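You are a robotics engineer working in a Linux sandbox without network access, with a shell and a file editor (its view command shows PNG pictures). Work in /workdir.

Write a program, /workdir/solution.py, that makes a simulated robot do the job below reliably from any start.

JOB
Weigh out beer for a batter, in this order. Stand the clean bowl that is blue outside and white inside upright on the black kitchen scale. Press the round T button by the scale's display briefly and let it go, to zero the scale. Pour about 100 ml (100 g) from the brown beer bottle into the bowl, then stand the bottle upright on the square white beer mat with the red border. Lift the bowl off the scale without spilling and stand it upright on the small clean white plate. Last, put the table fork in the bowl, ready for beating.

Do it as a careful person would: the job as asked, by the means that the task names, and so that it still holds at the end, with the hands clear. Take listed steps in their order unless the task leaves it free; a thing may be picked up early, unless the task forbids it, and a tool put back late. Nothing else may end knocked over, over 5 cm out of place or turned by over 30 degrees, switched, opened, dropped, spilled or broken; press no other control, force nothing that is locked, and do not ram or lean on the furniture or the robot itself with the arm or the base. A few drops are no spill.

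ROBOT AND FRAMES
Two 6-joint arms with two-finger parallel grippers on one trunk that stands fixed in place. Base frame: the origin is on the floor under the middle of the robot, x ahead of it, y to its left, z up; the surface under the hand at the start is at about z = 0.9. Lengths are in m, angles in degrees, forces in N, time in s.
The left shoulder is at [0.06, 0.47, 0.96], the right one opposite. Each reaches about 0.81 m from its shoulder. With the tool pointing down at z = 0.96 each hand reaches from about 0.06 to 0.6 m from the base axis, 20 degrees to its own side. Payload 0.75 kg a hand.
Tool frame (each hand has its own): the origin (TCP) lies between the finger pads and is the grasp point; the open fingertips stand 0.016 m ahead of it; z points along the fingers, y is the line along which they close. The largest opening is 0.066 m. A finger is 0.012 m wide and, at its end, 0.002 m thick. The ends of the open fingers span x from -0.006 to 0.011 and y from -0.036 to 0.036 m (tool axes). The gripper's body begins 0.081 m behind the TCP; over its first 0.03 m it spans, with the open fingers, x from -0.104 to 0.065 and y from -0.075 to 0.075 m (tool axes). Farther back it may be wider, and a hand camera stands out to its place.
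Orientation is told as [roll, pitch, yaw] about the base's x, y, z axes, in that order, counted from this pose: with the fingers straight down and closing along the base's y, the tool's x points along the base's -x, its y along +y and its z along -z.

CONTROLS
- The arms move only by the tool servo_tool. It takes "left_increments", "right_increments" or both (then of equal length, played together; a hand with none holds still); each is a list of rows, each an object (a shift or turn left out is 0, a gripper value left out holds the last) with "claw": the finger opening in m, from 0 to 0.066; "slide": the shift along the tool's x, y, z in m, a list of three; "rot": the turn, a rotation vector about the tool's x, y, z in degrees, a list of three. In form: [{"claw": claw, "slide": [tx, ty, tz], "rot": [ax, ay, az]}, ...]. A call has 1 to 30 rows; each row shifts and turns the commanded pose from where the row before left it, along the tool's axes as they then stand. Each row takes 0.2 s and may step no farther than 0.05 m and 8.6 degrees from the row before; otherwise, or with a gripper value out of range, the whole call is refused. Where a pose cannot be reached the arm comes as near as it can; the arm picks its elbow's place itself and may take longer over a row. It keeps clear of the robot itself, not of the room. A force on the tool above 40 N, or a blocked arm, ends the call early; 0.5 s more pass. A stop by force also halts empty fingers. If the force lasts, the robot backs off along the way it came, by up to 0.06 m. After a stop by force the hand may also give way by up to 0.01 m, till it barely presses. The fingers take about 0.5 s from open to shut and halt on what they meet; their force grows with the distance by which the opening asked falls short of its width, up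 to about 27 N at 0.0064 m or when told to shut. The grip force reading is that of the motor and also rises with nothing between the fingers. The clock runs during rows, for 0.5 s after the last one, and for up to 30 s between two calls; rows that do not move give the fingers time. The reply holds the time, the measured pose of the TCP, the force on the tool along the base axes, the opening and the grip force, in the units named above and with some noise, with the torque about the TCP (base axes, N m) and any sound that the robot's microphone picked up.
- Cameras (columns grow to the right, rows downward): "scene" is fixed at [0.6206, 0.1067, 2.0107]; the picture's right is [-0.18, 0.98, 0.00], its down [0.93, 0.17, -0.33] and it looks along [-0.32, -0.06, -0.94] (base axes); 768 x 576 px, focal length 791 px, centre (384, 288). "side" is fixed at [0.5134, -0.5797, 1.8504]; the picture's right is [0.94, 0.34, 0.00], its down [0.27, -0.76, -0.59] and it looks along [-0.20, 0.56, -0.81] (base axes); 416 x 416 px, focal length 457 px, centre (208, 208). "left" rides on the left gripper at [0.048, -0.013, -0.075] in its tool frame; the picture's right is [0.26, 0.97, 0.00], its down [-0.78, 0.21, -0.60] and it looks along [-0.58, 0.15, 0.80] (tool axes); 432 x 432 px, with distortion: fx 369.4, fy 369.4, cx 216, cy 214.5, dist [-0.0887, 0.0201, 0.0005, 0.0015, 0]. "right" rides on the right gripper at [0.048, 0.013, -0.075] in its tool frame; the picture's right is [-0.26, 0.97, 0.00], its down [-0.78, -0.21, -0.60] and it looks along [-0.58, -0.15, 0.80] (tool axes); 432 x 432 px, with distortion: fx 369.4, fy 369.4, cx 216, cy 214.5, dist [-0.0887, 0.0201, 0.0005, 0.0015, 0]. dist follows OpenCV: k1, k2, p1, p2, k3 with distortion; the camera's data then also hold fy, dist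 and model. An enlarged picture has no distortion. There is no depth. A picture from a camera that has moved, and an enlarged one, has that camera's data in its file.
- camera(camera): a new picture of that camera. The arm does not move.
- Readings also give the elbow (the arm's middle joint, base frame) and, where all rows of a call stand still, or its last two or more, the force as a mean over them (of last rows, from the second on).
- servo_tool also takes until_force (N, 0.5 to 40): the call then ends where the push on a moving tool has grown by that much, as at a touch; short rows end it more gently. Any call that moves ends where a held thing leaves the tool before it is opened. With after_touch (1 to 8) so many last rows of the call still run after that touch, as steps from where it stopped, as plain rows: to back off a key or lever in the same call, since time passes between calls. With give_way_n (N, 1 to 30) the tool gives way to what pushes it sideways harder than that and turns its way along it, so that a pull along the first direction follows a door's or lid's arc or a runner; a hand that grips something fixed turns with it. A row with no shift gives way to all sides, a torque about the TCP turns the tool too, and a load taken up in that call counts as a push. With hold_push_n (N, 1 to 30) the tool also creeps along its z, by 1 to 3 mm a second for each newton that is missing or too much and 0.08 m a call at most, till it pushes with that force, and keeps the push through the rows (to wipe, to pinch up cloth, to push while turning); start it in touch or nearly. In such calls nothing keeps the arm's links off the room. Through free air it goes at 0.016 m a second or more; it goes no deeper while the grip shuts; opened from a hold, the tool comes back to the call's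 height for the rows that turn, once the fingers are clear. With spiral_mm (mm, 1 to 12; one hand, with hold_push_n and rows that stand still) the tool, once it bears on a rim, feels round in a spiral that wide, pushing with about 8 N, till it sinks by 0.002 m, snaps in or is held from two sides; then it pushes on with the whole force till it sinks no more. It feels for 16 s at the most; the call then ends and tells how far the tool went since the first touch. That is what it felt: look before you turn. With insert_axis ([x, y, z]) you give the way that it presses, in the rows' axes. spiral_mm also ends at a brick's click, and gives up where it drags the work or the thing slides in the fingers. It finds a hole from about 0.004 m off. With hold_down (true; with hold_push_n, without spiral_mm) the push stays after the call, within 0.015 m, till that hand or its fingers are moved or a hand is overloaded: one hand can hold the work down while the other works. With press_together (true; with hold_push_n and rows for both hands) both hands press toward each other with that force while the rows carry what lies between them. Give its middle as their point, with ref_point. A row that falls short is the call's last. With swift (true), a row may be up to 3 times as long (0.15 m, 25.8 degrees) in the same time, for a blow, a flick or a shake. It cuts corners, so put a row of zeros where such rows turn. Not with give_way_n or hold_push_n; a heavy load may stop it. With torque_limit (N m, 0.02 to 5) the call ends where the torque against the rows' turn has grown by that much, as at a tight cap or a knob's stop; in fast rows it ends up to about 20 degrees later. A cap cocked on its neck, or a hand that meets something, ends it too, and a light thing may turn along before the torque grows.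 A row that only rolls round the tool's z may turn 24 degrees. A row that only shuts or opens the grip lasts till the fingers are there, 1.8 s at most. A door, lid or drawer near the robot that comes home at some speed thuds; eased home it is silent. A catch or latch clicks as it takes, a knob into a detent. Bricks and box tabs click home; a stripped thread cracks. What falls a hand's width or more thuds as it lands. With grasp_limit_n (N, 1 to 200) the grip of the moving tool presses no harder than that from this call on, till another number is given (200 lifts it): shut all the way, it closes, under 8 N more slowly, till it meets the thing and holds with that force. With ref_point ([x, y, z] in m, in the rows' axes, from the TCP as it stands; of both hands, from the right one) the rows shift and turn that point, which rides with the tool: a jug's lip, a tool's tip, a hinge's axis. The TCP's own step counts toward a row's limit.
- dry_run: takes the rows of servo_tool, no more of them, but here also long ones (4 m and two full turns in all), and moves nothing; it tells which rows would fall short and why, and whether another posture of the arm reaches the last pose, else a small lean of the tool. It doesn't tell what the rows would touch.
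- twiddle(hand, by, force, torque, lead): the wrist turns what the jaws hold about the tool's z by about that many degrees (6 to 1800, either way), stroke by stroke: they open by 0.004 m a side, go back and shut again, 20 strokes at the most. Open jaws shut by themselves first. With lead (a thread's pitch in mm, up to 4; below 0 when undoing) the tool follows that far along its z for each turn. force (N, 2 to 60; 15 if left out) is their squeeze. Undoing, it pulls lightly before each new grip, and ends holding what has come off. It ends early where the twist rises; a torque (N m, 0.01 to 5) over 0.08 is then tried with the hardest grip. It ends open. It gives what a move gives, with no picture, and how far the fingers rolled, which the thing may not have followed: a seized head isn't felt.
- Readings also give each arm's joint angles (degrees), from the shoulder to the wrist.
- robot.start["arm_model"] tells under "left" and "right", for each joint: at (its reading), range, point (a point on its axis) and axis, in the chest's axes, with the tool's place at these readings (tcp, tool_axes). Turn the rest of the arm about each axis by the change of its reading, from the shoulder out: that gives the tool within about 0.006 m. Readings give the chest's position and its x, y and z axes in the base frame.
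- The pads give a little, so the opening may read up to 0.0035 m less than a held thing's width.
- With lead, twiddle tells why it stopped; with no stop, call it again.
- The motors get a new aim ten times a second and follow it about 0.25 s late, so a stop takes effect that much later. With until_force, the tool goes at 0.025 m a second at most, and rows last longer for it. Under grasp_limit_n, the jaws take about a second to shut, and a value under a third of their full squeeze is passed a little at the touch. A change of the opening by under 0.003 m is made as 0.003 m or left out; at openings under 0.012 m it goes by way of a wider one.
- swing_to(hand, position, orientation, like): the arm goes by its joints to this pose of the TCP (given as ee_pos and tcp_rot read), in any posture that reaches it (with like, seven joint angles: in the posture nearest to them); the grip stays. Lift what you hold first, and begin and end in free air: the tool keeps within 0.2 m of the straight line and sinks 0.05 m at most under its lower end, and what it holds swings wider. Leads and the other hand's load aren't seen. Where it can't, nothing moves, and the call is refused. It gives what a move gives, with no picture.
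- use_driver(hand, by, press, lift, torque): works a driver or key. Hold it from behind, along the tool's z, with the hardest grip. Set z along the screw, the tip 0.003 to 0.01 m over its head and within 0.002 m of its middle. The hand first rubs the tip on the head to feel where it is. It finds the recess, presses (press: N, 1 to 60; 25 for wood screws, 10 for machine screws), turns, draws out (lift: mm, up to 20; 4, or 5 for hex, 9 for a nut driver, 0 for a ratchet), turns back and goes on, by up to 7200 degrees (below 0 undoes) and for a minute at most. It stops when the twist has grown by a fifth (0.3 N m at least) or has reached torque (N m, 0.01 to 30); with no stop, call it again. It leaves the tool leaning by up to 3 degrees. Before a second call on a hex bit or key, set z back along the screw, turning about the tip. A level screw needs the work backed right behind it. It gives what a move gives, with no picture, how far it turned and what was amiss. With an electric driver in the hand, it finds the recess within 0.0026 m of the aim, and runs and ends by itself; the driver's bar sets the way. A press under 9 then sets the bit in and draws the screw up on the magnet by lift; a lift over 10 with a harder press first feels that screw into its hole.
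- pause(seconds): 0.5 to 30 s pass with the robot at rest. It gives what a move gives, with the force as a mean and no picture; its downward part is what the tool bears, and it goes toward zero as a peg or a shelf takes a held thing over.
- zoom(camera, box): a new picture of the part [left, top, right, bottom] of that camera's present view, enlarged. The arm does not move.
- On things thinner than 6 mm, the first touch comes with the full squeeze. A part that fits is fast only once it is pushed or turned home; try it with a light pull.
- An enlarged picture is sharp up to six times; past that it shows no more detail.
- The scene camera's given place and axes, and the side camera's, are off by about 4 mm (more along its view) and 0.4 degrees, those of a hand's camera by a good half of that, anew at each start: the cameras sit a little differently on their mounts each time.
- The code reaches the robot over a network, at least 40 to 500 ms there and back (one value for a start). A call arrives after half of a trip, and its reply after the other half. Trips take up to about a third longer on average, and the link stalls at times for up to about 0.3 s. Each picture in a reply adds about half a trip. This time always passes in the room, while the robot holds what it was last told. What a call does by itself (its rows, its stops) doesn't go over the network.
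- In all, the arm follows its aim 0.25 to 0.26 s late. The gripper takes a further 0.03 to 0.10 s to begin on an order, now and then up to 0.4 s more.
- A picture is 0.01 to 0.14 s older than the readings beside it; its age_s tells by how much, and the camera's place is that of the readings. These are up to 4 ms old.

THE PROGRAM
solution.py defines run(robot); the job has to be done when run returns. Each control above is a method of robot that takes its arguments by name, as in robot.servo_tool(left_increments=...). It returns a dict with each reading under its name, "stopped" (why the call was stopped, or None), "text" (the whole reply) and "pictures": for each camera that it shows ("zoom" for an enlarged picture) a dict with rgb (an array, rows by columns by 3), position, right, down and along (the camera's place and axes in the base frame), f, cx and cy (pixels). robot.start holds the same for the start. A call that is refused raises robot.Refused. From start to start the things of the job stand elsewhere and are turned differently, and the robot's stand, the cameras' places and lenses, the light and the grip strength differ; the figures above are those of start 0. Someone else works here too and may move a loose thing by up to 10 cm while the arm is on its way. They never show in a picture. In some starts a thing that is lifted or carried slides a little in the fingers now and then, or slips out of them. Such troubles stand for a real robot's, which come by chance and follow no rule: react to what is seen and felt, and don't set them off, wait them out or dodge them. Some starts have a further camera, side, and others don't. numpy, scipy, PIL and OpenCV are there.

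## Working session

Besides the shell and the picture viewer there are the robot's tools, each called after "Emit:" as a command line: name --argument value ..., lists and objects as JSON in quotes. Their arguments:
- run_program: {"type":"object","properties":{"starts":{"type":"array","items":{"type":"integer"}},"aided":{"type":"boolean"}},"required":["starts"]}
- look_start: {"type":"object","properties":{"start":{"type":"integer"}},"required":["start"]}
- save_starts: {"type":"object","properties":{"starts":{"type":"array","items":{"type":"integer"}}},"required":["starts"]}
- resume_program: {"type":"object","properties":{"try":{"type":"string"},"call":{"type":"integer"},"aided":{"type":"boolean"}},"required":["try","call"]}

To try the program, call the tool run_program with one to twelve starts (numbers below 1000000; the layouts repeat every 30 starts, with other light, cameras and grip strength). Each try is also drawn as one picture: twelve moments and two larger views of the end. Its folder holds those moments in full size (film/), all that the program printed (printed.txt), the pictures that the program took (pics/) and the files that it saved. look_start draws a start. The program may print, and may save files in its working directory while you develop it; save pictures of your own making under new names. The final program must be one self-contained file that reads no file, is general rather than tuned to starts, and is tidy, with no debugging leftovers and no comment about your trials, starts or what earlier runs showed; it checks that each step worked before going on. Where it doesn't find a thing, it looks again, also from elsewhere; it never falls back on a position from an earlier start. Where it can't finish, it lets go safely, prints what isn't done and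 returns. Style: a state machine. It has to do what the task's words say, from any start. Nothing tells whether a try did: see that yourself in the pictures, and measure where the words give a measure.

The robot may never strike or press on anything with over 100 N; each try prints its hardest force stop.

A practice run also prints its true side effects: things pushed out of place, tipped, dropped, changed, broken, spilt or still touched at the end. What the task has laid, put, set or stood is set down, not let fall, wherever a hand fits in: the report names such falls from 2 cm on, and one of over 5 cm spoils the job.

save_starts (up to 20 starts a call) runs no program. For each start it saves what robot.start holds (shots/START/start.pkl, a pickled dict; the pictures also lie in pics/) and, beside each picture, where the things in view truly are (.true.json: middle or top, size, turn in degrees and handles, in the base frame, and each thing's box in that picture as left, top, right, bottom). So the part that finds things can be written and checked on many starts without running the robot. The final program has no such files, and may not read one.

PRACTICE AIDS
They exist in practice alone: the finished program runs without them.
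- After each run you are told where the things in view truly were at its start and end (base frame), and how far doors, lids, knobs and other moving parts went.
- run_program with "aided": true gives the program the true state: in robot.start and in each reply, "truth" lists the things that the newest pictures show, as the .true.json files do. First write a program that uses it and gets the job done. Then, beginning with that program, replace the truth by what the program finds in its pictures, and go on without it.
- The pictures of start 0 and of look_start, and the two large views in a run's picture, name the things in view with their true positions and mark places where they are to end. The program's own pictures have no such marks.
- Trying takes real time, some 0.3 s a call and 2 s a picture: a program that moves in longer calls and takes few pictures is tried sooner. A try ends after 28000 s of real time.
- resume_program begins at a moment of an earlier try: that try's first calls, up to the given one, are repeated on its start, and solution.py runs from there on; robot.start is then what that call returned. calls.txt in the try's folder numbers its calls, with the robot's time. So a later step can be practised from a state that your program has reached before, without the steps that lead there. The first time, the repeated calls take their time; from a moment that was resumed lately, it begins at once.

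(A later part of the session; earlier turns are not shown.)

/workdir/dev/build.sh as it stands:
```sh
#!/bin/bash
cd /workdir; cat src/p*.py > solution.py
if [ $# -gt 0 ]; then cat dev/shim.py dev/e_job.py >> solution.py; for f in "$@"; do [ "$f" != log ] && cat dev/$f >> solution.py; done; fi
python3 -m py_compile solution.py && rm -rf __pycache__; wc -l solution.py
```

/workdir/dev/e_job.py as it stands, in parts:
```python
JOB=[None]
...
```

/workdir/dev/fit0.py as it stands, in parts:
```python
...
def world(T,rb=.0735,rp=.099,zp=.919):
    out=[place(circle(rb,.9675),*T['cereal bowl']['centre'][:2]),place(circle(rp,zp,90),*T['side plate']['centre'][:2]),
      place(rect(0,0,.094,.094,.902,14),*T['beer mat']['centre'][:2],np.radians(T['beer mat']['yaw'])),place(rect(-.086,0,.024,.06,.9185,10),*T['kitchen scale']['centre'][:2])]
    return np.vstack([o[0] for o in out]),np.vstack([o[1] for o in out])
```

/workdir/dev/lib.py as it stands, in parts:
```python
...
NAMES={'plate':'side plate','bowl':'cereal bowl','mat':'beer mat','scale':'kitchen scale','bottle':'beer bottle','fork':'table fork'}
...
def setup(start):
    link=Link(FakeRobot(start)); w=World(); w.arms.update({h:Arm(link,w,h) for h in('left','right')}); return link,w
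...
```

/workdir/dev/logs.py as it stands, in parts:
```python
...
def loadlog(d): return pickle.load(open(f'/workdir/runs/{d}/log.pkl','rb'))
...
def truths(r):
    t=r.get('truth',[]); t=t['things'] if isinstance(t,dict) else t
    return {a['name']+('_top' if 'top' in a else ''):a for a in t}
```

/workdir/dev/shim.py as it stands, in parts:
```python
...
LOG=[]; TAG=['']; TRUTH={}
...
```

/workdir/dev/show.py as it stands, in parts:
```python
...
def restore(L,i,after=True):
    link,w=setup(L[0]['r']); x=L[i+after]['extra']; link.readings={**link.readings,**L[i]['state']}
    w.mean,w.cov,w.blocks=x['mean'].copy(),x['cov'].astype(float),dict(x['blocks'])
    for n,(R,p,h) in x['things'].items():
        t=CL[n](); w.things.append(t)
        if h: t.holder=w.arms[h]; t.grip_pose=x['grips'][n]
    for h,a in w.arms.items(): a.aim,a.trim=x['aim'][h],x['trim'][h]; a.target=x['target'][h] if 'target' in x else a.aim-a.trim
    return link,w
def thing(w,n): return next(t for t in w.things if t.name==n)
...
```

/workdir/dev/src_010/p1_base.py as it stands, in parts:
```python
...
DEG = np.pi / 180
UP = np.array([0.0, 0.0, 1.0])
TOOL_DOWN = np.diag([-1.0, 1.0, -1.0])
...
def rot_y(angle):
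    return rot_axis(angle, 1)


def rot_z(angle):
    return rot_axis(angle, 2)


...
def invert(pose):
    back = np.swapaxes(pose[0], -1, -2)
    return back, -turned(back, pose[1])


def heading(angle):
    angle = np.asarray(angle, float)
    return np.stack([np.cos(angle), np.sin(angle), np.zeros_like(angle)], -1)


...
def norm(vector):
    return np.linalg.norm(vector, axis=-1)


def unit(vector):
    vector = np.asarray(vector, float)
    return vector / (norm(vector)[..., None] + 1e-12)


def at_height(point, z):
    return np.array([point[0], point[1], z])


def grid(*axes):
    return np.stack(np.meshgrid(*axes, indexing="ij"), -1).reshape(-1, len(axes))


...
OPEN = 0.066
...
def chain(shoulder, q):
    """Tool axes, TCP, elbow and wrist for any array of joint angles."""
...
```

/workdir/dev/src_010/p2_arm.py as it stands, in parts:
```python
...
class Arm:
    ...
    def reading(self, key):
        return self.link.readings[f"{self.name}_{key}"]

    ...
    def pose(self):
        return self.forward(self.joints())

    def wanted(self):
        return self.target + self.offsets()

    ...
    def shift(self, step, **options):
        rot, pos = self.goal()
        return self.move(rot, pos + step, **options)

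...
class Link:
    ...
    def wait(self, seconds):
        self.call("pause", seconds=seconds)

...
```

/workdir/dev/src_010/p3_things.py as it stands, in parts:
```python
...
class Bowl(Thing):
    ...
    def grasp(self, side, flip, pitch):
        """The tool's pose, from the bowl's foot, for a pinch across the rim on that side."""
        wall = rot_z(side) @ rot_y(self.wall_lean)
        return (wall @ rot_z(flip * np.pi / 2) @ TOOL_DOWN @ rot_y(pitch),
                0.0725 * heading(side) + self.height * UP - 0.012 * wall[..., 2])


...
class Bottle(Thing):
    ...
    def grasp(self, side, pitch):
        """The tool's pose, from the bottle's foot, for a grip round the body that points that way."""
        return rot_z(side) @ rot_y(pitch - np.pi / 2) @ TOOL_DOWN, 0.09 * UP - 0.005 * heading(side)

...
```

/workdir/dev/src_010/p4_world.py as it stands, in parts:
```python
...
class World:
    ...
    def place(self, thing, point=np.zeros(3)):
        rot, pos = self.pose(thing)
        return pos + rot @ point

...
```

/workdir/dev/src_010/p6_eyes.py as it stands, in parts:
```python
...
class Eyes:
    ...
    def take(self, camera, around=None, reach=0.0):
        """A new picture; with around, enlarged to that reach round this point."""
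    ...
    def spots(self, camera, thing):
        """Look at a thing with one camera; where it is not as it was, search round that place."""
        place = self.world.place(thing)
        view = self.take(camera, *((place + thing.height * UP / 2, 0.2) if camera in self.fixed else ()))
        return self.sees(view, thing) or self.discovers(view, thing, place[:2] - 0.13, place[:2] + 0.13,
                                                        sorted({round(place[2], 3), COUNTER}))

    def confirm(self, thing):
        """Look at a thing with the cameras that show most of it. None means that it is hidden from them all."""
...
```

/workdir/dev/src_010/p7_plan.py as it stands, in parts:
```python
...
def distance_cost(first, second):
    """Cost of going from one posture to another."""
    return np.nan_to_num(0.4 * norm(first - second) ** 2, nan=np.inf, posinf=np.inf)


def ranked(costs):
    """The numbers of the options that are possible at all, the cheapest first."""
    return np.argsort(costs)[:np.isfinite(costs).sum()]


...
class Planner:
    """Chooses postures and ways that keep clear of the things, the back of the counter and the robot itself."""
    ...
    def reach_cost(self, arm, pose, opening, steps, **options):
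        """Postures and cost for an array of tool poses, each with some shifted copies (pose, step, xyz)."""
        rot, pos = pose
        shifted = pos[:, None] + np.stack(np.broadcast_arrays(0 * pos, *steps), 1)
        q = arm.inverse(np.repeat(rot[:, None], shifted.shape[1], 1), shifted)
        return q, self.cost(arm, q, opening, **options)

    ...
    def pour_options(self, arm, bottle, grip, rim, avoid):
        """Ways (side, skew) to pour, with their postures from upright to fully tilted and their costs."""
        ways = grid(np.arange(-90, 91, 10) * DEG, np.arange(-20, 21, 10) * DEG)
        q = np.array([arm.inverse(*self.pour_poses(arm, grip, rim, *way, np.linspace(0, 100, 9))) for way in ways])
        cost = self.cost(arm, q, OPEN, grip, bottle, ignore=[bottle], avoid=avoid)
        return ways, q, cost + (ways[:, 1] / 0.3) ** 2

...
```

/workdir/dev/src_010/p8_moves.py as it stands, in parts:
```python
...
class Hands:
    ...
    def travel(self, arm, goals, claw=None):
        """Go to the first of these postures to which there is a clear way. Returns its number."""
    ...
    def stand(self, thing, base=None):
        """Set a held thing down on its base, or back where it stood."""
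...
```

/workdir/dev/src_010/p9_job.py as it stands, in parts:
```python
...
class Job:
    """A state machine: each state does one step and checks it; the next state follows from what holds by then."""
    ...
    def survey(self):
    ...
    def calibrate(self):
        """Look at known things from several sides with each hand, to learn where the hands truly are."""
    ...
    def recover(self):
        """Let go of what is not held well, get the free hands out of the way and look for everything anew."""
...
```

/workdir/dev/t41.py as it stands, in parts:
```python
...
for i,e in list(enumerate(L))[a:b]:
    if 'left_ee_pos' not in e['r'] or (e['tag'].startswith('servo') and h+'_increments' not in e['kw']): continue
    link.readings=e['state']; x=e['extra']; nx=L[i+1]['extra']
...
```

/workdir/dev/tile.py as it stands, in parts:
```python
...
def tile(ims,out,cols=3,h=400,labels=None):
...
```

```bash
cd /workdir; grep -v '^None' runs/011_start17/out.txt
```

```text
drawn 0 proxy 1.837 q2 45.6 lag -4.1 miss -0.4 z 0.992 [5.3, -6.3, -13.3] ([0.617, 0.005, 1.004], 120.0, 0, [0.9, 1.107])
   lift proxy 1.843 q2 45.4 lag -6.6 miss -2.9 z 0.996 [13.3, -14.6, -22.9] ([0.619, 0.004, 1.008], 120.0, 3, [0.903, 1.113])
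   down proxy 1.835 q2 45.4 lag -1.4 miss -0.3 z 0.995 [5.2, -3.9, 0.5] ([0.617, 0.006, 1.006], 121.0, 0, [0.902, 1.11])
drawn 1 proxy 1.794 q2 42.9 lag -3.9 miss -0.3 z 0.992 [21.1, -19.0, -10.3] ([0.607, 0.014, 1.004], 121.0, 0, [0.9, 1.107])
   lift proxy 1.802 q2 42.6 lag -6.4 miss -2.8 z 0.998 [12.3, -12.8, -22.6] ([0.609, 0.011, 1.009], 121.0, 3, [0.904, 1.114])
   down proxy 1.795 q2 42.7 lag -1.2 miss -0.1 z 0.997 [4.5, -2.5, 1.6] ([0.607, 0.012, 1.009], 120.0, 1, [0.905, 1.113])
drawn 2 proxy 1.758 q2 40.7 lag -4.1 miss -0.5 z 0.992 [19.9, -18.6, -10.3] ([0.597, 0.02, 1.004], 121.0, 0, [0.9, 1.107])
   lift proxy 1.756 q2 39.4 lag -5.7 miss -2.1 z 1.008 [8.7, -9.2, -20.0] ([0.598, 0.018, 1.019], 121.0, 2, [0.914, 1.124])
   down proxy 1.752 q2 40.0 lag -0.9 miss 0.2 z 0.998 [1.8, -1.5, 2.5] ([0.596, 0.019, 1.01], 120.0, 0, [0.906, 1.113])
drawn 3 proxy 1.720 q2 38.6 lag -4.1 miss -0.6 z 0.992 [19.3, -18.3, -9.7] ([0.589, 0.028, 1.004], 121.0, 0, [0.9, 1.107])
   lift proxy 1.706 q2 35.7 lag -4.2 miss -0.8 z 1.026 [0.9, -1.4, -13.7] ([0.588, 0.026, 1.037], 121.0, 1, [0.934, 1.141])
   down proxy 1.715 q2 38.0 lag -1.1 miss -0.0 z 0.998 [3.6, -2.6, 2.8] ([0.587, 0.026, 1.009], 120.0, 1, [0.905, 1.113])
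drawn 4 proxy 1.680 q2 36.4 lag -4.0 miss -0.6 z 0.992 [18.8, -17.9, -10.1] ([0.579, 0.035, 1.004], 121.0, 0, [0.9, 1.107])
   lift proxy 1.661 q2 33.2 lag -3.9 miss -0.5 z 1.027 [0.3, 0.1, -14.9] ([0.578, 0.035, 1.038], 121.0, 0, [0.935, 1.142])
   down proxy 1.674 q2 35.7 lag -0.9 miss 0.1 z 0.999 [3.7, -2.5, 1.7] ([0.578, 0.036, 1.01], 121.0, 0, [0.906, 1.114])
drawn 5 proxy 1.637 q2 34.2 lag -3.8 miss -0.4 z 0.992 [17.2, -16.8, -10.8] ([0.57, 0.043, 1.004], 121.0, 0, [0.9, 1.107])
   lift proxy 1.620 q2 31.1 lag -3.9 miss -0.6 z 1.026 [0.8, -0.8, -14.2] ([0.569, 0.043, 1.037], 121.0, 1, [0.933, 1.141])
   down proxy 1.637 q2 33.9 lag -1.2 miss -0.1 z 0.998 [2.9, -3.6, 1.8] ([0.57, 0.043, 1.01], 121.0, 1, [0.906, 1.114])
drawn 6 proxy 1.601 q2 32.4 lag -3.9 miss -0.6 z 0.992 [17.2, -16.2, -11.3] ([0.561, 0.051, 1.004], 121.0, 0, [0.9, 1.107])
   lift proxy 1.577 q2 28.8 lag -3.7 miss -0.4 z 1.026 [0.4, -1.0, -14.2] ([0.559, 0.051, 1.038], 120.0, 0, [0.934, 1.141])
   down proxy 1.590 q2 31.4 lag -0.7 miss 0.4 z 0.999 [2.7, -1.0, 4.1] ([0.559, 0.052, 1.01], 121.0, 1, [0.906, 1.114])
drawn 7 proxy 1.559 q2 30.2 lag -3.6 miss -0.4 z 0.992 [17.0, -15.8, -10.1] ([0.552, 0.059, 1.004], 121.0, 0, [0.9, 1.107])
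   lift proxy 1.536 q2 26.8 lag -3.7 miss -0.5 z 1.026 [-0.1, -1.1, -14.0] ([0.55, 0.06, 1.037], 121.0, 1, [0.933, 1.141])
   down proxy 1.552 q2 29.7 lag -0.8 miss 0.2 z 0.998 [3.2, -2.4, 2.5] ([0.55, 0.059, 1.01], 121.0, 1, [0.906, 1.114])
```

```bash
cd /workdir; export OMP_NUM_THREADS=1 OPENBLAS_NUM_THREADS=1; cat > dev/t43.py <<'E'
from show import *
L=loadlog('010_start17'); link,w=restore(L,64); P=Planner(w); P.back=.635; arm=w.arms['left']; b=thing(w,'bottle'); bowl=thing(w,'bowl')
rim=w.place(bowl,bowl.height*UP)
def mom(q,m):
    r,p,el,wr=chain(arm.shoulder,q); R=lambda x:((x-arm.shoulder)*heading(q[...,0])).sum(-1)
    return 1.35*R(el)+R(wr)+R(p-.1*r[...,2])+m*R(p)
for pitch in (0,5,10,17,25):
  for off in (0,.02):
    grip=invert(b.grasp(0.,pitch*DEG)); r2=rim+off*unit(at_height(arm.shoulder-rim,0))
    ways,q,c=P.pour_options(arm,b,grip,r2,None)
    M=mom(q,.45); tot=c+(np.maximum(np.nanmax(M,1)-1.5,0)/.08)**2; k=ranked(np.nan_to_num(tot,nan=np.inf,posinf=np.inf))[0]
    print(pitch,off,ways[k]/DEG,'cost %.1f'%c[k],M[k].round(2),'q5',(q[k,:,4]/DEG).round(),'q4',(q[k,:,3]/DEG).round())
E
cd dev; python3 t43.py
```

```text
0 0 [-20.  10.] cost 2.1 [1.67 1.69 1.71 1.74 1.77 1.77 1.76 1.76 1.77] q5 [39. 38. 38. 39. 40. 42. 43. 46. 49.] q4 [121. 116. 110. 104.  99.  96.  94.  90.  85.]
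0 0.02 [-20.  10.] cost 0.4 [1.6  1.62 1.64 1.67 1.7  1.7  1.69 1.69 1.7 ] q5 [41. 39. 39. 40. 41. 42. 44. 46. 49.] q4 [124. 119. 113. 107. 103. 100.  97.  93.  89.]
5 0 [-20.  10.] cost 2.3 [1.66 1.69 1.71 1.75 1.79 1.8  1.79 1.79 1.8 ] q5 [35. 36. 38. 41. 44. 47. 49. 52. 55.] q4 [111. 104.  97.  92.  89.  88.  87.  86.  84.]
5 0.02 [-20.  10.] cost 0.4 [1.6  1.62 1.65 1.68 1.72 1.73 1.72 1.72 1.73] q5 [36. 37. 38. 41. 44. 47. 49. 52. 55.] q4 [114. 108. 101.  96.  92.  91.  90.  89.  87.]
10 0 [-20.  10.] cost 3.3 [1.66 1.69 1.73 1.77 1.81 1.83 1.82 1.82 1.84] q5 [32. 35. 39. 44. 49. 52. 55. 58. 61.] q4 [98. 91. 85. 81. 80. 81. 82. 83. 83.]
10 0.02 [-20.  10.] cost 0.5 [1.59 1.62 1.66 1.7  1.74 1.76 1.75 1.75 1.77] q5 [33. 36. 39. 44. 48. 52. 55. 58. 61.] q4 [102.  95.  89.  85.  83.  84.  85.  85.  86.]
17 0 [-30.  10.] cost 8.0 [1.72 1.74 1.77 1.81 1.85 1.86 1.86 1.87 1.88] q5 [18. 24. 31. 38. 43. 47. 50. 53. 56.] q4 [69. 66. 64. 66. 69. 73. 78. 81. 84.]
17 0.02 [-20.   0.] cost 1.1 [1.68 1.71 1.74 1.77 1.81 1.81 1.8  1.8  1.8 ] q5 [30. 35. 41. 46. 50. 52. 54. 56. 56.] q4 [ 77.  78.  79.  82.  86.  91.  96. 100. 104.]/workdir/dev/t43.py:11: RuntimeWarning: All-NaN slice encountered
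  M=mom(q,.45); tot=c+(np.maximum(np.nanmax(M,1)-1.5,0)/.08)**2; k=ranked(np.nan_to_num(tot,nan=np.inf,posinf=np.inf))[0]
Traceback (most recent call last):
  File "/workdir/dev/t43.py", line 11, in <module>
    M=mom(q,.45); tot=c+(np.maximum(np.nanmax(M,1)-1.5,0)/.08)**2; k=ranked(np.nan_to_num(tot,nan=np.inf,posinf=np.inf))[0]
                                                                     ~~~~~~~~~~~~~~~~~~~~~~~~~~~~~~~~~~~~~~~~~~~~~~~~~~~^^^
IndexError: index 0 is out of bounds for axis 0 with size 0
```

```bash
cd /workdir/dev; export OMP_NUM_THREADS=1 OPENBLAS_NUM_THREADS=1; cat pourlog.py; python3 pourlog.py 010_start{13,2,6,10,18} | cut -c1-900
```

```text
from lib import *
def pourlog(run,step=1):
    L=loadlog(run); out=[]
    for i,e in enumerate(L[:-1]):
        if e['extra'] and 'dose' in e['extra']['stack'] and e['r'].get('pictures'):
            x=L[i+1]['extra']; T=truths(e['r']); b=T.get('beer bottle'); R,p,h=x['things']['bottle']; R,p,h=e['extra']['things']['bottle']
            rim=x['things']['bowl'][1]+.0685*UP; m=(p+R[:,2]*.207-rim)*1000
            out.append(f"{i}:{e['state']['time_s']:.0f}s {e['extra']['tilt']:.1f}/{np.degrees(np.arccos(R[2,2])):.0f}/{b['tilt'] if b else '-'} {x['grams']}g"+(f" m{m.round().astype(int)}"+(f" d{((p+R[:,2]*.1035-b['centre'])*1000).round().astype(int)}" if b else '') if len(out)%6==0 else ''))
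    print(run,' | '.join(out).replace('  ',' '))
for r in sys.argv[1:]: pourlog(r)
010_start13 78:159s 50.0/49/49 0g m[ 1 29 123] d[1 3 0] | 80:160s 53.0/52/52 0g | 82:161s 56.0/55/55 0g | 84:162s 59.0/58/58 0g | 86:163s 62.0/61/61 0g | 88:164s 65.0/64/64 0g | 90:165s 68.0/67/67 0g m[ 0 17 85] d[1 2 0] | 92:166s 71.0/70/70 0g | 94:167s 73.5/73/73 0g | 96:168s 75.5/75/74 0g | 98:170s 77.2/76/76 0g | 100:170s 78.6/78/78 0g | 102:172s 79.8/79/79 0g m[ 0 16 70] d[1 2 0] | 104:173s 81.1/80/80 0g | 106:174s 82.3/81/81 0g | 108:175s 83.6/83/83 0g | 110:176s 84.8/84/84 0g | 112:177s 86.1/85/85 0g | 114:178s 87.3/86/86 5g m[-1 15 63] d[1 2 0] | 116:179s 88.6/88/87 15g | 118:180s 89.8/89/89 30g | 120:181s 90.7/90/90 47g | 122:182s 91.1/90/90 62g | 124:183s 91.2/90/90 71g | 126:184s 91.6/91/91 80g m[ 0 16 62] d[1 2 1] | 128:186s 91.6/91/91 87g | 130:186s 91.7/91/91 92g | 132:188s 91.7/91/90 96g | 135:191s 81.7/81/81 98g
010_start2 86:177s 50.0/49/49 0g m[ 4 30 129] d[-2 2 1] | 88:178s 53.0/52/53 0g | 90:179s 56.0/55/56 0g | 92:180s 59.0/58/59 0g | 94:181s 62.0/61/62 0g | 96:182s 65.0/64/65 0g | 98:182s 68.0/67/68 0g m[ 2 16 89] d[-2 1 2] | 100:183s 71.0/70/71 0g | 102:184s 73.5/73/74 0g | 104:185s 75.5/74/75 0g | 106:186s 77.2/77/77 0g | 108:187s 78.6/78/79 0g | 110:188s 79.8/79/80 0g m[ 2 16 75] d[-3 1 1] | 112:189s 81.1/80/81 0g | 114:190s 82.3/81/82 0g | 116:190s 83.6/83/84 0g | 118:191s 84.8/84/85 0g | 120:192s 86.1/85/86 0g | 122:193s 87.3/87/87 10g m[ 3 17 68] d[-3 1 2] | 124:194s 88.6/87/88 22g | 126:195s 89.8/89/89 35g | 128:196s 90.3/90/90 50g | 130:197s 90.6/90/90 64g | 132:198s 90.7/90/90 73g | 134:198s 90.9/90/91 80g m[ 2 16 64] d[-3 1 2] | 136:199s 91.0/90/91 88g | 138:200s 91.0/90/91 94g | 141:204s 81.0/80/81 97g
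010_start6 84:209s 50.0/49/49 0g m[ 2 26 126] d[ 1 -1 0] | 86:211s 53.0/52/52 0g | 88:213s 56.0/55/55 0g | 90:215s 59.0/58/58 0g | 92:217s 62.0/61/61 0g | 94:219s 65.0/64/64 0g | 96:221s 68.0/67/67 0g m[ 1 14 83] d[1 0 0] | 98:222s 71.0/70/70 0g | 100:224s 73.5/73/73 0g | 102:226s 75.5/75/75 0g | 104:228s 77.2/77/77 0g | 106:230s 78.6/78/78 0g | 108:232s 79.8/79/79 0g m[ 0 14 74] d[ 1 -1 0] | 110:234s 81.1/80/80 0g | 112:236s 82.3/82/81 0g | 114:238s 83.6/83/83 0g | 116:240s 84.8/84/84 0g | 118:242s 86.1/85/85 0g | 120:244s 87.3/87/87 14g m[ 1 14 66] d[ 2 0 -1] | 122:246s 88.6/88/88 29g | 124:248s 89.8/89/89 47g | 126:250s 90.5/90/90 64g | 128:252s 90.9/90/90 76g | 130:254s 91.2/90/90 86g | 132:256s 91.2/90/90 91g m[ 0 13 65] d[ 1 -1 1] | 134:258s 91.4/91/91 96g | 136:260s 91.4/91/91 101g | 139:265s 81.4/81/81 104g
010_start10 105:206s 50.0/49/49 0g m[ 0 28 125] d[-1 6 0] | 107:207s 53.0/52/52 0g | 109:209s 56.0/55/55 0g | 111:210s 59.0/58/58 0g | 113:211s 62.0/61/61 0g | 115:212s 65.0/64/64 0g | 117:213s 68.0/67/67 0g m[ 0 15 87] d[-1 6 0] | 119:214s 71.0/70/70 0g | 121:216s 73.5/72/72 0g | 123:217s 75.5/74/74 0g | 125:218s 77.2/76/76 0g | 127:219s 78.6/78/78 0g | 129:220s 79.8/79/79 0g m[ 0 15 70] d[-1 6 0] | 131:222s 81.1/80/80 0g | 133:223s 82.3/82/81 0g | 135:224s 83.6/83/82 0g | 137:225s 84.8/84/84 0g | 139:226s 86.1/85/85 0g | 141:227s 87.3/87/87 5g m[-1 14 64] d[-2 5 -1] | 143:228s 88.6/88/88 21g | 145:230s 89.8/89/89 37g | 147:231s 90.6/90/90 51g | 149:232s 91.1/90/90 64g | 151:233s 91.4/91/91 74g | 153:234s 91.5/91/90 84g m[ 0 14 63] d[-1 6 0] | 155:236s 91.5/91/90 89g | 157:237s 91.7/91/91 94g | 159:238s 91.7/91/91 98g | 162:242s 81.7/81/81 100g
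010_start18 81:174s 50.0/49/49 0g m[ 0 30 126] d[-1 -3 0] | 83:176s 53.0/52/52 0g | 85:177s 56.0/55/55 0g | 87:179s 59.0/58/58 0g | 89:180s 62.0/61/61 0g | 91:182s 65.0/64/64 0g | 93:183s 68.0/67/67 0g m[-1 18 88] d[-1 -3 -1] | 95:185s 71.0/70/70 0g | 97:186s 73.5/72/73 0g | 99:188s 75.5/74/74 0g | 101:189s 77.2/76/76 0g | 103:191s 78.6/78/78 0g | 105:193s 79.8/79/79 0g m[-2 16 71] d[-1 -4 -1] | 107:194s 81.1/80/80 0g | 109:196s 82.3/81/81 0g | 111:197s 83.6/83/83 0g | 113:199s 84.8/84/84 0g | 115:200s 86.1/85/85 0g | 117:202s 87.3/86/86 10g m[-2 15 67] d[-1 -3 -1] | 119:204s 88.6/88/88 21g | 121:205s 89.8/89/89 40g | 123:207s 90.5/90/90 57g | 125:208s 91.0/90/90 71g | 127:210s 91.2/90/90 83g | 129:211s 91.2/90/90 90g m[-3 16 65] d[-1 -3 0] | 131:213s 91.3/90/90 94g | 133:214s 91.3/90/90 98g | 136:219s 81.3/80/81 101g
```

```bash
cd /workdir/dev; export OMP_NUM_THREADS=1 OPENBLAS_NUM_THREADS=1; cat > slides.py <<'E'
from show import *
def slides(run,thr=2.5):
    L=loadlog(run); link,w=setup(L[0]['r']); last={}; out=[]
    for i,e in enumerate(L[:-1]):
        x=e['extra']
        if not x or 'left_ee_pos' not in e['r']: continue
        link.readings={**link.readings,**e['state']}
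        for n in('bowl','bottle','fork'):
            h=L[i+1]['extra']['things'].get(n,(0,0,None))[2] or x['things'].get(n,(0,0,None))[2]
            if not h: last.pop(n,None); continue
            if NAMES[n] not in truths(e['r']): continue
            if n not in last: w.mean,w.blocks=x['mean'],x['blocks']; out.append(f"\n  {n} {h[0]} t{e['state']['time_s']:.0f} w{e['state'][h+'_width']*1000:.1f} f{e['state'][h+'_gripper_force']:.0f}:")
            a=truths(e['r'])[NAMES[n]]; Rh,ph=w.arms[h].pose(); c=(a['centre']-ph)@Rh*1000; wd=e['state'][h+'_width']*1000
            if n not in last: out.append(str(c.round().astype(int)))
            if wd>20 and n!='bottle' or wd>63: continue
            if n in last and (norm(c-last[n][0])>thr or abs(wd-last[n][1])>1): out.append(f"[{i} t{e['state']['time_s']:.0f} {x['stack'][-5]} d{(c-last[n][0]).round().astype(int)} w{wd:.1f} tilt{a['tilt']} z{a['centre'][2]} {e['r'].get('heard','')[:30]}]")
            last[n]=c,wd
    print(run,' '.join(out).replace('[ ','[').replace('  ',' '))
for r in sys.argv[1:]: slides(r)
E
python3 slides.py 008_start{0,2,5} 010_start{13,2,6,10,18} 009_start13
```

```text
008_start0 
 bowl l t78 w10.9 f27: [-5 -61 39] [36 t80 shift d[-1 2 3] w11.2 tilt5 z0.961 ] [42 t90 stand d[2 -1 -2] w10.9 tilt2 z0.953 ] [45 t95 stand d[1 -1 -3] w10.9 tilt1 z0.952 ] 
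 bottle l t157 w56.8 f27: [-14  2 -4] 
 bowl r t279 w9.9 f27: [ 3 -65 39] [190 t281 shift d[1 3 4] w9.9 tilt5 z0.984 ] [198 t292 stand d[0 -3 -4] w9.9 tilt0 z0.94 ] 
 fork r t329 w6.5 f28: [-2 -2 10]
008_start2 
 bowl r t90 w10.3 f33: [-12 61 32] 
 bottle l t182 w56.3 f33: [-13  2 -3] [97 t186 take d[55 0 14] w40.3 tilt1 z1.004 ] 
 bottle l t237 w55.2 f33: [-13  2 -5] [138 t240 take d[4 0 -4] w54.2 tilt3 z1.049 ] [193 t280 pour d[-2 3 0] w54.2 tilt4 z1.074 ] [295 t350 pour d[1 2 -3] w52.9 tilt6 z1.073 ] 
 bowl r t408 w10.5 f32: [ 8 -61 41] [327 t409 shift d[-1 0 2] w10.3 tilt5 z0.98 ] [335 t421 stand d[1 -1 -3] w10.3 tilt0 z0.94 ] 
 fork r t460 w6.9 f33: [-1 1 10]
008_start5 
 bowl l t81 w10.2 f23: [-11 -62 35] [37 t82 shift d[0 2 6] w10.0 tilt8 z0.954 ] [44 t94 stand d[2 -2 -5] w10.0 tilt0 z0.952 ] 
 bottle l t163 w56.3 f23: [-13  1 -6] [163 t242 bottle_to_mat d[0 0 -2] w54.1 tilt0 z1.005 ] 
 bowl r t283 w11.2 f23: [-5 -66 40] [183 t285 shift d[2 4 8] w11.5 tilt9 z0.98 ] [191 t297 stand d[1 -5 -8] w11.1 tilt0 z0.94 ] 
 fork r t334 w6.6 f23: [0 0 10] [217 t342 fork_to_bowl d[0 3 0] w6.6 tilt28 z1.067 ]
010_start13 
 bowl l t75 w10.5 f21: [-14 -61 40] [35 t84 stand d[0 -1 -3] w10.2 tilt2 z0.953 ] 
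 bottle l t142 w57.6 f22: [-15 -4 -1] [136 t197 pour d[2 -2 1] w57.6 tilt2 z1.077 ] 
 bowl r t243 w9.9 f21: [ 2 -61 41] [162 t245 shift d[0 5 8] w10.5 tilt10 z0.987 ] [164 t249 stand d[4 18 29] w6.0 tilt22 z0.951 ] [166 t250 stand d[ 0 -18 -14] w3.3 tilt4 z0.943 ] [167 t251 stand d[-1 -3 -2] w3.0 tilt2 z0.941 ] 
 fork r t287 w7.5 f21: [-6 -3 12] [195 t293 fork_to_bowl d[4 -1 0] w6.9 tilt26 z1.046 ] [197 t295 fork_to_bowl d[3 0 2] w6.6 tilt22 z0.98 ]
010_start2 
 bowl r t90 w9.7 f33: [-15 62 36] 
 bottle l t161 w57.8 f33: [-14  1  2] 
 bowl r t257 w10.3 f33: [ 7 -62 39] [171 t258 shift d[0 1 3] w10.3 tilt4 z0.995 ] [176 t266 stand d[2 0 -2] w10.3 tilt1 z0.941 ] 
 fork r t301 w6.9 f33: [-1 1 12]
010_start6 
 bowl r t105 w9.6 f33: [-11 66 35] 
 bottle l t188 w56.2 f33: [-14  1 -1] 
 bowl r t330 w10.0 f33: [ 2 -61 39] [166 t332 shift d[1 2 5] w10.0 tilt7 z0.991 ] [171 t342 stand d[1 -2 -4] w9.8 tilt1 z0.941 ] 
 fork r t383 w6.8 f33: [-2 3 11]
010_start10 
 bowl l t121 w11.2 f31: [1 68 40] [58 t123 shift d[2 -2 5] w10.9 tilt4 z0.977 ] [59 t127 stand d[-2 1 -2] w10.9 tilt4 z1.0 ] [62 t131 stand d[0 3 -4] w10.9 tilt1 z0.952 ] 
 bottle l t188 w57.0 f31: [-14 -7  3] [97 t193 pour d[0 4 0] w57.0 tilt0 z1.071 ] [104 t206 pour d[-4 2 -2] w57.0 tilt49 z1.044 ] [163 t247 pour d[5 -5 3] w57.0 tilt1 z1.076 ] [168 t256 stand d[0 -2 2] w57.0 tilt1 z1.056 ] 
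 bowl r t299 w10.6 f31: [ 3 -58 39] [191 t300 shift d[1 2 4] w10.6 tilt5 z0.99 ] [193 t305 stand d[4 1 0] w10.6 tilt4 z0.99 ] [197 t310 stand d[0 -2 -3] w10.6 tilt0 z0.94 ] 
 fork r t346 w6.7 f30: [4 7 11] [217 t353 fork_to_bowl d[5 -5 -4] w6.4 tilt26 z1.046 ]
010_start18 
 bowl l t84 w10.9 f32: [-7 -62 40] [35 t86 shift d[2 1 2] w10.9 tilt3 z0.979 ] [36 t89 stand d[1 2 2] w10.9 tilt2 z1.0 ] [39 t94 stand d[2 -1 -2] w10.9 tilt1 z0.952 ] 
 bottle l t154 w56.3 f33: [-14  2  1] [137 t225 pour d[-2 2 -1] w56.3 tilt1 z1.074 ] 
 bowl r t282 w10.1 f33: [-2 -65 39] [167 t284 shift d[1 19 39] w4.2 tilt17 z0.961 ] [168 t286 stand d[-50 49 35] w0.0 tilt0 z0.952 ] 
 bowl r t346 w10.4 f32: [-3 -66 38] [200 t347 shift d[0 3 7] w10.1 tilt8 z0.985 ] [205 t357 stand d[0 -2 -5] w10.1 tilt1 z0.941 ] 
 fork r t399 w6.7 f33: [-3 -2 11] [227 t406 fork_to_bowl d[-2 4 2] w6.7 tilt26 z1.05 ]
009_start13 
 fork r t46 w6.6 f21: [1 -4 11] [34 t49 shift d[1 0 16] w7.8 tilt15 z0.987 ] [35 t50 shift d[-11 33 81] w0.0 tilt179 z0.906 ]
```

```bash
cd /workdir; cat > dev/e_bowl2.py <<'E'
def experiment(robot):
    job=Job(robot); JOB[0]=job; job.survey(); job.calibrate(); hands,world,bowl=job.hands,job.world,job.bowl
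    bowl.held_width=(.003,.03)
    for depth,lean,rad in((.012,15,.0725),(.02,20,.0725),(.024,22,.0725),(.024,17,.072),(.03,24,.0725),(.02,25,.073)):
        def grasp(side,flip,pitch):
            wall=rot_z(side)@rot_y(lean*DEG)
            return wall@rot_z(flip*np.pi/2)@TOOL_DOWN@rot_y(pitch),rad*heading(side)+bowl.height*UP-depth*wall[...,2]
        arm=world.arms['left']; sides=np.arange(0,360,15)*DEG; ch=grid([-1,1],[0],sides); rot,pos=grasp(ch[:,2],ch[:,0],ch[:,1])
        q,c=job.planner.reach_cost(arm,(rot,pos+world.place(bowl)),OPEN,[-.07*rot[...,2],.06*UP],touch=[bowl],ignore=[bowl],avoid=hands.parked['left'])
        k=(c+distance_cost(q[:,0],arm.wanted())).argmin(); rot,pos=rot[k],pos[k]
        hands.travel(arm,[q[k,1]],OPEN); n0=len(LOG)
        try:
            hands.take(arm,bowl,lambda:(rot,world.place(bowl)+pos),lambda:job.eyes.spots(arm.name,bowl) or job.eyes.confirm(bowl))
            job.eyes.take('left'); job.eyes.take('scene',world.place(bowl),.12)
            if 'side' in job.eyes.fixed: job.eyes.take('side',world.place(bowl),.12)
            job.link.wait(3)
            for s in(.012,-.012,.012,-.012): arm.shift(s*UP,pace=.05,least=1)
            job.link.wait(1)
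            out=[]
            for e in LOG[n0:]:
                if 'left_ee_pos' in e['r'] and e['state']['left_width']<.03:
                    t=e['r']['truth']; t=t['things'] if isinstance(t,dict) else t; a=[a for a in t if a['name']=='cereal bowl']
                    if a: out.append(f"w{e['state']['left_width']*1000:.1f} t{a[0]['tilt']} dz{(e['state']['left_ee_pos'][2]-a[0]['centre'][2])*1000:.0f}")
            print(depth,lean,'f',arm.reading('gripper_force'),' | '.join(out))
            hands.stand(bowl); job.eyes.spots('left',bowl)
        except Trouble as t: print(depth,lean,t); job.recover()
E
dev/build.sh e_bowl2.py
```

```text
2036 solution.py
```

Emit:
run_program --starts '[13,5,18]' --aided true

```text
start 13: the program ran to its end; ended at 218 s after 158 calls; force stops 0; side effects: none; picture: runs/012_start13/film.png
truly, at the start (base frame, m): cereal bowl middle [0.427, 0.113, 0.934], turned -169.0 degrees; kitchen scale pan top [0.428, -0.09, 0.918], turned -90.0 degrees; kitchen scale tare button middle [0.324, -0.145, 0.919], slid to -0.0 (shut 0.0, open 0.002); beer bottle middle [0.576, 0.124, 1.004], turned -90.0 degrees; beer mat middle [0.298, 0.368, 0.901], turned 7.0 degrees; side plate top [0.42, -0.29, 0.906], turned -90.0 degrees; table fork middle [0.28, -0.337, 0.907], turned 99.0 degrees; kitchen scale middle [0.41, -0.09, 0.909], turned -90.0 degrees; side plate middle [0.42, -0.29, 0.91], turned -90.0 degrees
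truly, at the end (base frame, m): cereal bowl middle [0.457, 0.11, 0.934], turned -163.0 degrees; kitchen scale pan top [0.428, -0.09, 0.918], turned -90.0 degrees; kitchen scale tare button middle [0.324, -0.145, 0.919], slid to -0.0 (shut 0.0, open 0.002); beer bottle middle [0.576, 0.124, 1.004], turned -90.0 degrees; beer mat middle [0.298, 0.368, 0.901], turned 7.0 degrees; side plate top [0.42, -0.29, 0.906], turned -90.0 degrees; table fork middle [0.28, -0.337, 0.907], turned 99.0 degrees; kitchen scale middle [0.41, -0.09, 0.909], turned -90.0 degrees; patterned tumbler middle [0.652, 0.059, 0.946], turned -78.0 degrees; tall glass middle [0.71, 0.125, 0.964], turned -82.0 degrees; dish brush middle [0.371, -0.755, 0.916], turned 0.0 degrees; side plate middle [0.42, -0.29, 0.91], turned -90.0 degrees; tall glass middle [0.81, 0.128, 0.964], turned -65.0 degrees
truly, parts that move: kitchen scale tare button slides from 0 (shut) to 2 (open) mm: -0 at the start, -0 to -0 on the way, -0 at the end; sprayer plunger slides from 0 (shut) to 85 (open) mm: 0 at the start, 0 to 0 on the way, 0 at the end

start 5: the program ran to its end; ended at 239 s after 168 calls; force stops 0; side effects: none; picture: runs/012_start5/film.png
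truly, at the start (base frame, m): cereal bowl middle [0.392, 0.164, 0.934], turned 178.0 degrees; kitchen scale pan top [0.428, -0.04, 0.918], turned -90.0 degrees; kitchen scale tare button middle [0.324, -0.095, 0.919], slid to -0.0 (shut 0.0, open 0.002); beer bottle middle [0.528, 0.179, 1.004], turned 21.0 degrees; beer mat middle [0.282, 0.311, 0.901], turned 126.0 degrees; side plate top [0.42, -0.24, 0.906], turned -90.0 degrees; table fork middle [0.246, -0.233, 0.907], turned -91.0 degrees; dish brush middle [0.371, -0.705, 0.916], turned 0.0 degrees; side plate middle [0.42, -0.24, 0.91], turned -90.0 degrees; kitchen scale middle [0.41, -0.04, 0.909], turned -90.0 degrees; relief valve middle [0.628, -0.513, 0.96], slid to -0.0 (shut 0.0, open 0.008); sprayer plunger middle [0.615, -0.529, 0.928], slid to 0.0 (shut 0.0, open 0.085); sprayer pump head middle [0.639, -0.422, 0.945], turned -5.0 degrees; funnel middle [0.605, -0.665, 0.962], turned -90.0 degrees; patterned tumbler middle [0.652, 0.109, 0.946], turned -78.0 degrees; thumb lever middle [0.661, -0.53, 0.912], turned to -0.0 degrees (shut 0.0, open 14.0)
truly, at the end (base frame, m): cereal bowl middle [0.406, 0.167, 0.934], turned -174.0 degrees; kitchen scale pan top [0.428, -0.04, 0.918], turned -90.0 degrees; kitchen scale tare button middle [0.324, -0.095, 0.919], slid to -0.0 (shut 0.0, open 0.002); beer bottle middle [0.528, 0.179, 1.004], turned 21.0 degrees; beer mat middle [0.282, 0.311, 0.901], turned 126.0 degrees; side plate top [0.42, -0.24, 0.906], turned -90.0 degrees; table fork middle [0.246, -0.233, 0.907], turned -91.0 degrees; kitchen scale middle [0.41, -0.04, 0.909], turned -90.0 degrees; patterned tumbler middle [0.652, 0.109, 0.946], turned -78.0 degrees; dish brush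 middle [0.371, -0.705, 0.916], turned 0.0 degrees; tall glass middle [0.71, 0.175, 0.964], turned -82.0 degrees; side plate middle [0.42, -0.24, 0.91], turned -90.0 degrees; dishwasher program dial middle [0.248, -0.208, 0.777], turned to 0.0 degrees (shut 0.0, open 240.0)
truly, parts that move: kitchen scale tare button slides from 0 (shut) to 2 (open) mm: -0 at the start, -0 to -0 on the way, -0 at the end; relief valve slides from 0 (shut) to 8 (open) mm: -0 at the start, -0 to -0 on the way, -0 at the end; sprayer plunger slides from 0 (shut) to 85 (open) mm: 0 at the start, 0 to 0 on the way, 0 at the end; thumb lever turns from 0 (shut) to 14 (open) degrees: -0 at the start, -0 to -0 on the way, -0 at the end; dishwasher program dial turns from 0 (shut) to 240 (open) degrees: 0 at the start, 0 to 0 on the way, 0 at the end

start 18: the program ran to its end; ended at 260 s after 167 calls; force stops 0; side effects: none; picture: runs/012_start18/film.png
truly, at the start (base frame, m): cereal bowl middle [0.37, 0.14, 0.934], turned -90.0 degrees; kitchen scale pan top [0.428, -0.04, 0.918], turned -90.0 degrees; kitchen scale tare button middle [0.324, -0.095, 0.919], slid to -0.0 (shut 0.0, open 0.002); beer bottle middle [0.522, 0.137, 1.004], turned 109.0 degrees; beer mat middle [0.33, 0.288, 0.901], turned -154.0 degrees; side plate top [0.42, -0.24, 0.906], turned -90.0 degrees; table fork middle [0.28, -0.219, 0.907], turned -90.0 degrees; dish brush middle [0.371, -0.705, 0.916], turned 0.0 degrees; kitchen scale middle [0.41, -0.04, 0.909], turned -90.0 degrees; side plate middle [0.42, -0.24, 0.91], turned -90.0 degrees; relief valve middle [0.628, -0.513, 0.96], slid to -0.0 (shut 0.0, open 0.008); sprayer plunger middle [0.615, -0.529, 0.928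], slid to 0.0 (shut 0.0, open 0.085); sprayer pump head middle [0.639, -0.422, 0.945], turned -5.0 degrees; funnel middle [0.605, -0.665, 0.962], turned -90.0 degrees; thumb lever middle [0.661, -0.53, 0.912], turned to -0.0 degrees (shut 0.0, open 14.0)
truly, at the end (base frame, m): cereal bowl middle [0.379, 0.148, 0.934], turned -80.0 degrees; kitchen scale pan top [0.428, -0.04, 0.918], turned -90.0 degrees; kitchen scale tare button middle [0.324, -0.095, 0.919], slid to -0.0 (shut 0.0, open 0.002); beer bottle middle [0.522, 0.137, 1.004], turned 109.0 degrees; beer mat middle [0.33, 0.288, 0.901], turned -154.0 degrees; side plate top [0.42, -0.24, 0.906], turned -90.0 degrees; table fork middle [0.28, -0.219, 0.907], turned -90.0 degrees; kitchen scale middle [0.41, -0.04, 0.909], turned -90.0 degrees; dish brush middle [0.371, -0.705, 0.916], turned 0.0 degrees; patterned tumbler middle [0.652, 0.109, 0.946], turned -78.0 degrees; side plate middle [0.42, -0.24, 0.91], turned -90.0 degrees; dishwasher program dial middle [0.248, -0.208, 0.777], turned to 0.0 degrees (shut 0.0, open 240.0); tall glass middle [0.71, 0.175, 0.964], turned -82.0 degrees
truly, parts that move: kitchen scale tare button slides from 0 (shut) to 2 (open) mm: -0 at the start, -0 to -0 on the way, -0 at the end; relief valve slides from 0 (shut) to 8 (open) mm: -0 at the start, -0 to -0 on the way, -0 at the end; sprayer plunger slides from 0 (shut) to 85 (open) mm: 0 at the start, 0 to 0 on the way, 0 at the end; thumb lever turns from 0 (shut) to 14 (open) degrees: -0 at the start, -0 to -0 on the way, -0 at the end; dishwasher program dial turns from 0 (shut) to 240 (open) degrees: 0 at the start, 0 to 0 on the way, 0 at the end
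```

```bash
cd /workdir; for s in 13 5 18; do echo $s; sed 's/ | /|/g' runs/012_start$s/out.txt | cut -c1-260; done; cd dev; python3 - <<'E'
from show import *
L=loadlog('012_start13'); idx=[i for i,e in enumerate(L) if e['r'].get('pictures') and e['state']['left_width']<.03]
print(idx); tile([pic(L[i])['rgb'][:,:,::-1].copy() for i in idx if L[i]['kw']['camera']!='scene'][:12],'/workdir/view/a.jpg',4,340,[str(i) for i in idx if L[i]['kw']['camera']!='scene'][:12])
E
```

```text
13
0.012 15 f 20.7 w10.2 t1 dz21|w10.2 t7 dz28|w10.2 t6 dz27|w10.2 t6 dz27|w10.2 t6 dz26|w10.2 t5 dz26|w10.2 t6 dz27|w10.2 t5 dz25|w10.2 t5 dz26
0.02 20 f 20.6 w8.7 t1 dz14|w8.7 t3 dz18|w8.4 t3 dz17|w8.4 t3 dz17|w8.4 t3 dz16|w8.4 t3 dz17|w8.4 t3 dz16|w8.4 t3 dz16
0.024 22 f 20.3 w8.7 t1 dz10|w8.4 t3 dz13|w8.4 t3 dz13|w8.4 t3 dz13|w8.4 t2 dz12|w8.4 t3 dz13|w8.4 t2 dz12|w8.4 t2 dz13
0.024 17 f 20.6 w11.1 t0 dz9|w9.6 t8 dz26|w9.3 t7 dz25|w9.3 t8 dz25|w9.3 t7 dz25|w9.3 t8 dz26|w9.3 t7 dz24|w9.3 t7 dz24
0.03 24 f 21.2 w9.0 t1 dz3|w8.4 t3 dz7|w8.4 t3 dz6|w8.4 t3 dz6|w8.4 t3 dz6|w8.4 t2 dz5|w8.4 t3 dz7|w8.4 t2 dz6|w8.4 t2 dz6
0.02 25 f 20.9 w8.7 t1 dz10|w8.7 t1 dz10|w8.7 t1 dz11|w8.7 t1 dz11|w8.7 t1 dz10|w8.7 t1 dz10|w8.7 t2 dz10|w8.7 t2 dz10
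5
0.012 15 f 22.9 w10.2 t1 dz24|w10.2 t3 dz27|w10.2 t3 dz28|w10.2 t3 dz28|w10.2 t4 dz28|w10.2 t4 dz28|w10.2 t4 dz28|w10.2 t4 dz28
0.02 20 f 23.7 w8.7 t2 dz17|w8.4 t4 dz20|w8.4 t4 dz19|w8.4 t4 dz19|w8.4 t4 dz19|w8.4 t4 dz19|w8.4 t4 dz20|w8.4 t4 dz19|w8.4 t4 dz19
0.024 22 f 23.1 w8.4 t2 dz14|w8.4 t3 dz15|w8.4 t3 dz15|w8.4 t3 dz15|w8.4 t3 dz15|w8.4 t3 dz15|w8.4 t3 dz16|w8.4 t3 dz15|w8.4 t3 dz15
0.024 17 f 22.8 w10.6 t1 dz13|w8.5 t8 dz22|w8.5 t8 dz21|w8.5 t8 dz22|w8.5 t8 dz21|w8.5 t8 dz22|w8.5 t8 dz22|w8.5 t8 dz21
0.03 24 f 22.7 w8.5 t1 dz9|w8.3 t3 dz11|w8.3 t3 dz10|w8.3 t2 dz10|w8.3 t2 dz10|w8.3 t2 dz10|w8.3 t2 dz10|w8.3 t2 dz9|w8.3 t2 dz10
0.02 25 f 22.7 w8.9 t1 dz16|w8.9 t1 dz15|w8.9 t2 dz16|w8.9 t1 dz16|w8.9 t2 dz16|w8.9 t1 dz15|w8.9 t2 dz15|w8.9 t2 dz15
18
0.012 15 f 33.3 w10.9 t1 dz25|w10.9 t3 dz30|w10.9 t3 dz30|w10.9 t3 dz30|w10.9 t3 dz30|w10.9 t3 dz29|w10.9 t3 dz30|w10.9 t3 dz30
0.02 20 f 32.9 w9.5 t2 dz17|w9.5 t2 dz19|w9.5 t2 dz18|w9.5 t3 dz18|w9.5 t2 dz18|w9.5 t3 dz18|w9.5 t2 dz18|w9.5 t3 dz18|w9.5 t3 dz18
0.024 22 f 32.8 w9.0 t1 dz15|w9.0 t2 dz17|w9.0 t2 dz16|w9.0 t2 dz17|w9.0 t2 dz17|w9.0 t2 dz16|w9.0 t2 dz16|w9.0 t2 dz16
0.024 17 f 32.9 w10.9 t1 dz13|w8.7 t8 dz21|w8.7 t8 dz21|w8.7 t8 dz21|w8.7 t8 dz21|w8.7 t8 dz21|w8.7 t8 dz21|w8.7 t8 dz21|w8.7 t8 dz21
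0.03 24 f 33.1 w9.0 t2 dz7|w8.4 t4 dz11|w8.4 t4 dz10|w8.4 t4 dz11|w8.4 t4 dz10|w8.4 t4 dz11|w8.4 t4 dz11|w8.4 t4 dz10|w8.4 t4 dz11
0.02 25 f 33.2 w8.4 t0 dz16|w8.1 t1 dz16|w8.1 t1 dz15|w8.4 t1 dz15|w8.4 t1 dz15|w8.4 t1 dz16|w8.4 t1 dz15|w8.4 t1 dz15|w8.4 t1 dz16
[31, 32, 33, 53, 54, 55, 74, 75, 76, 96, 97, 98, 119, 120, 121, 143, 144, 145]
```

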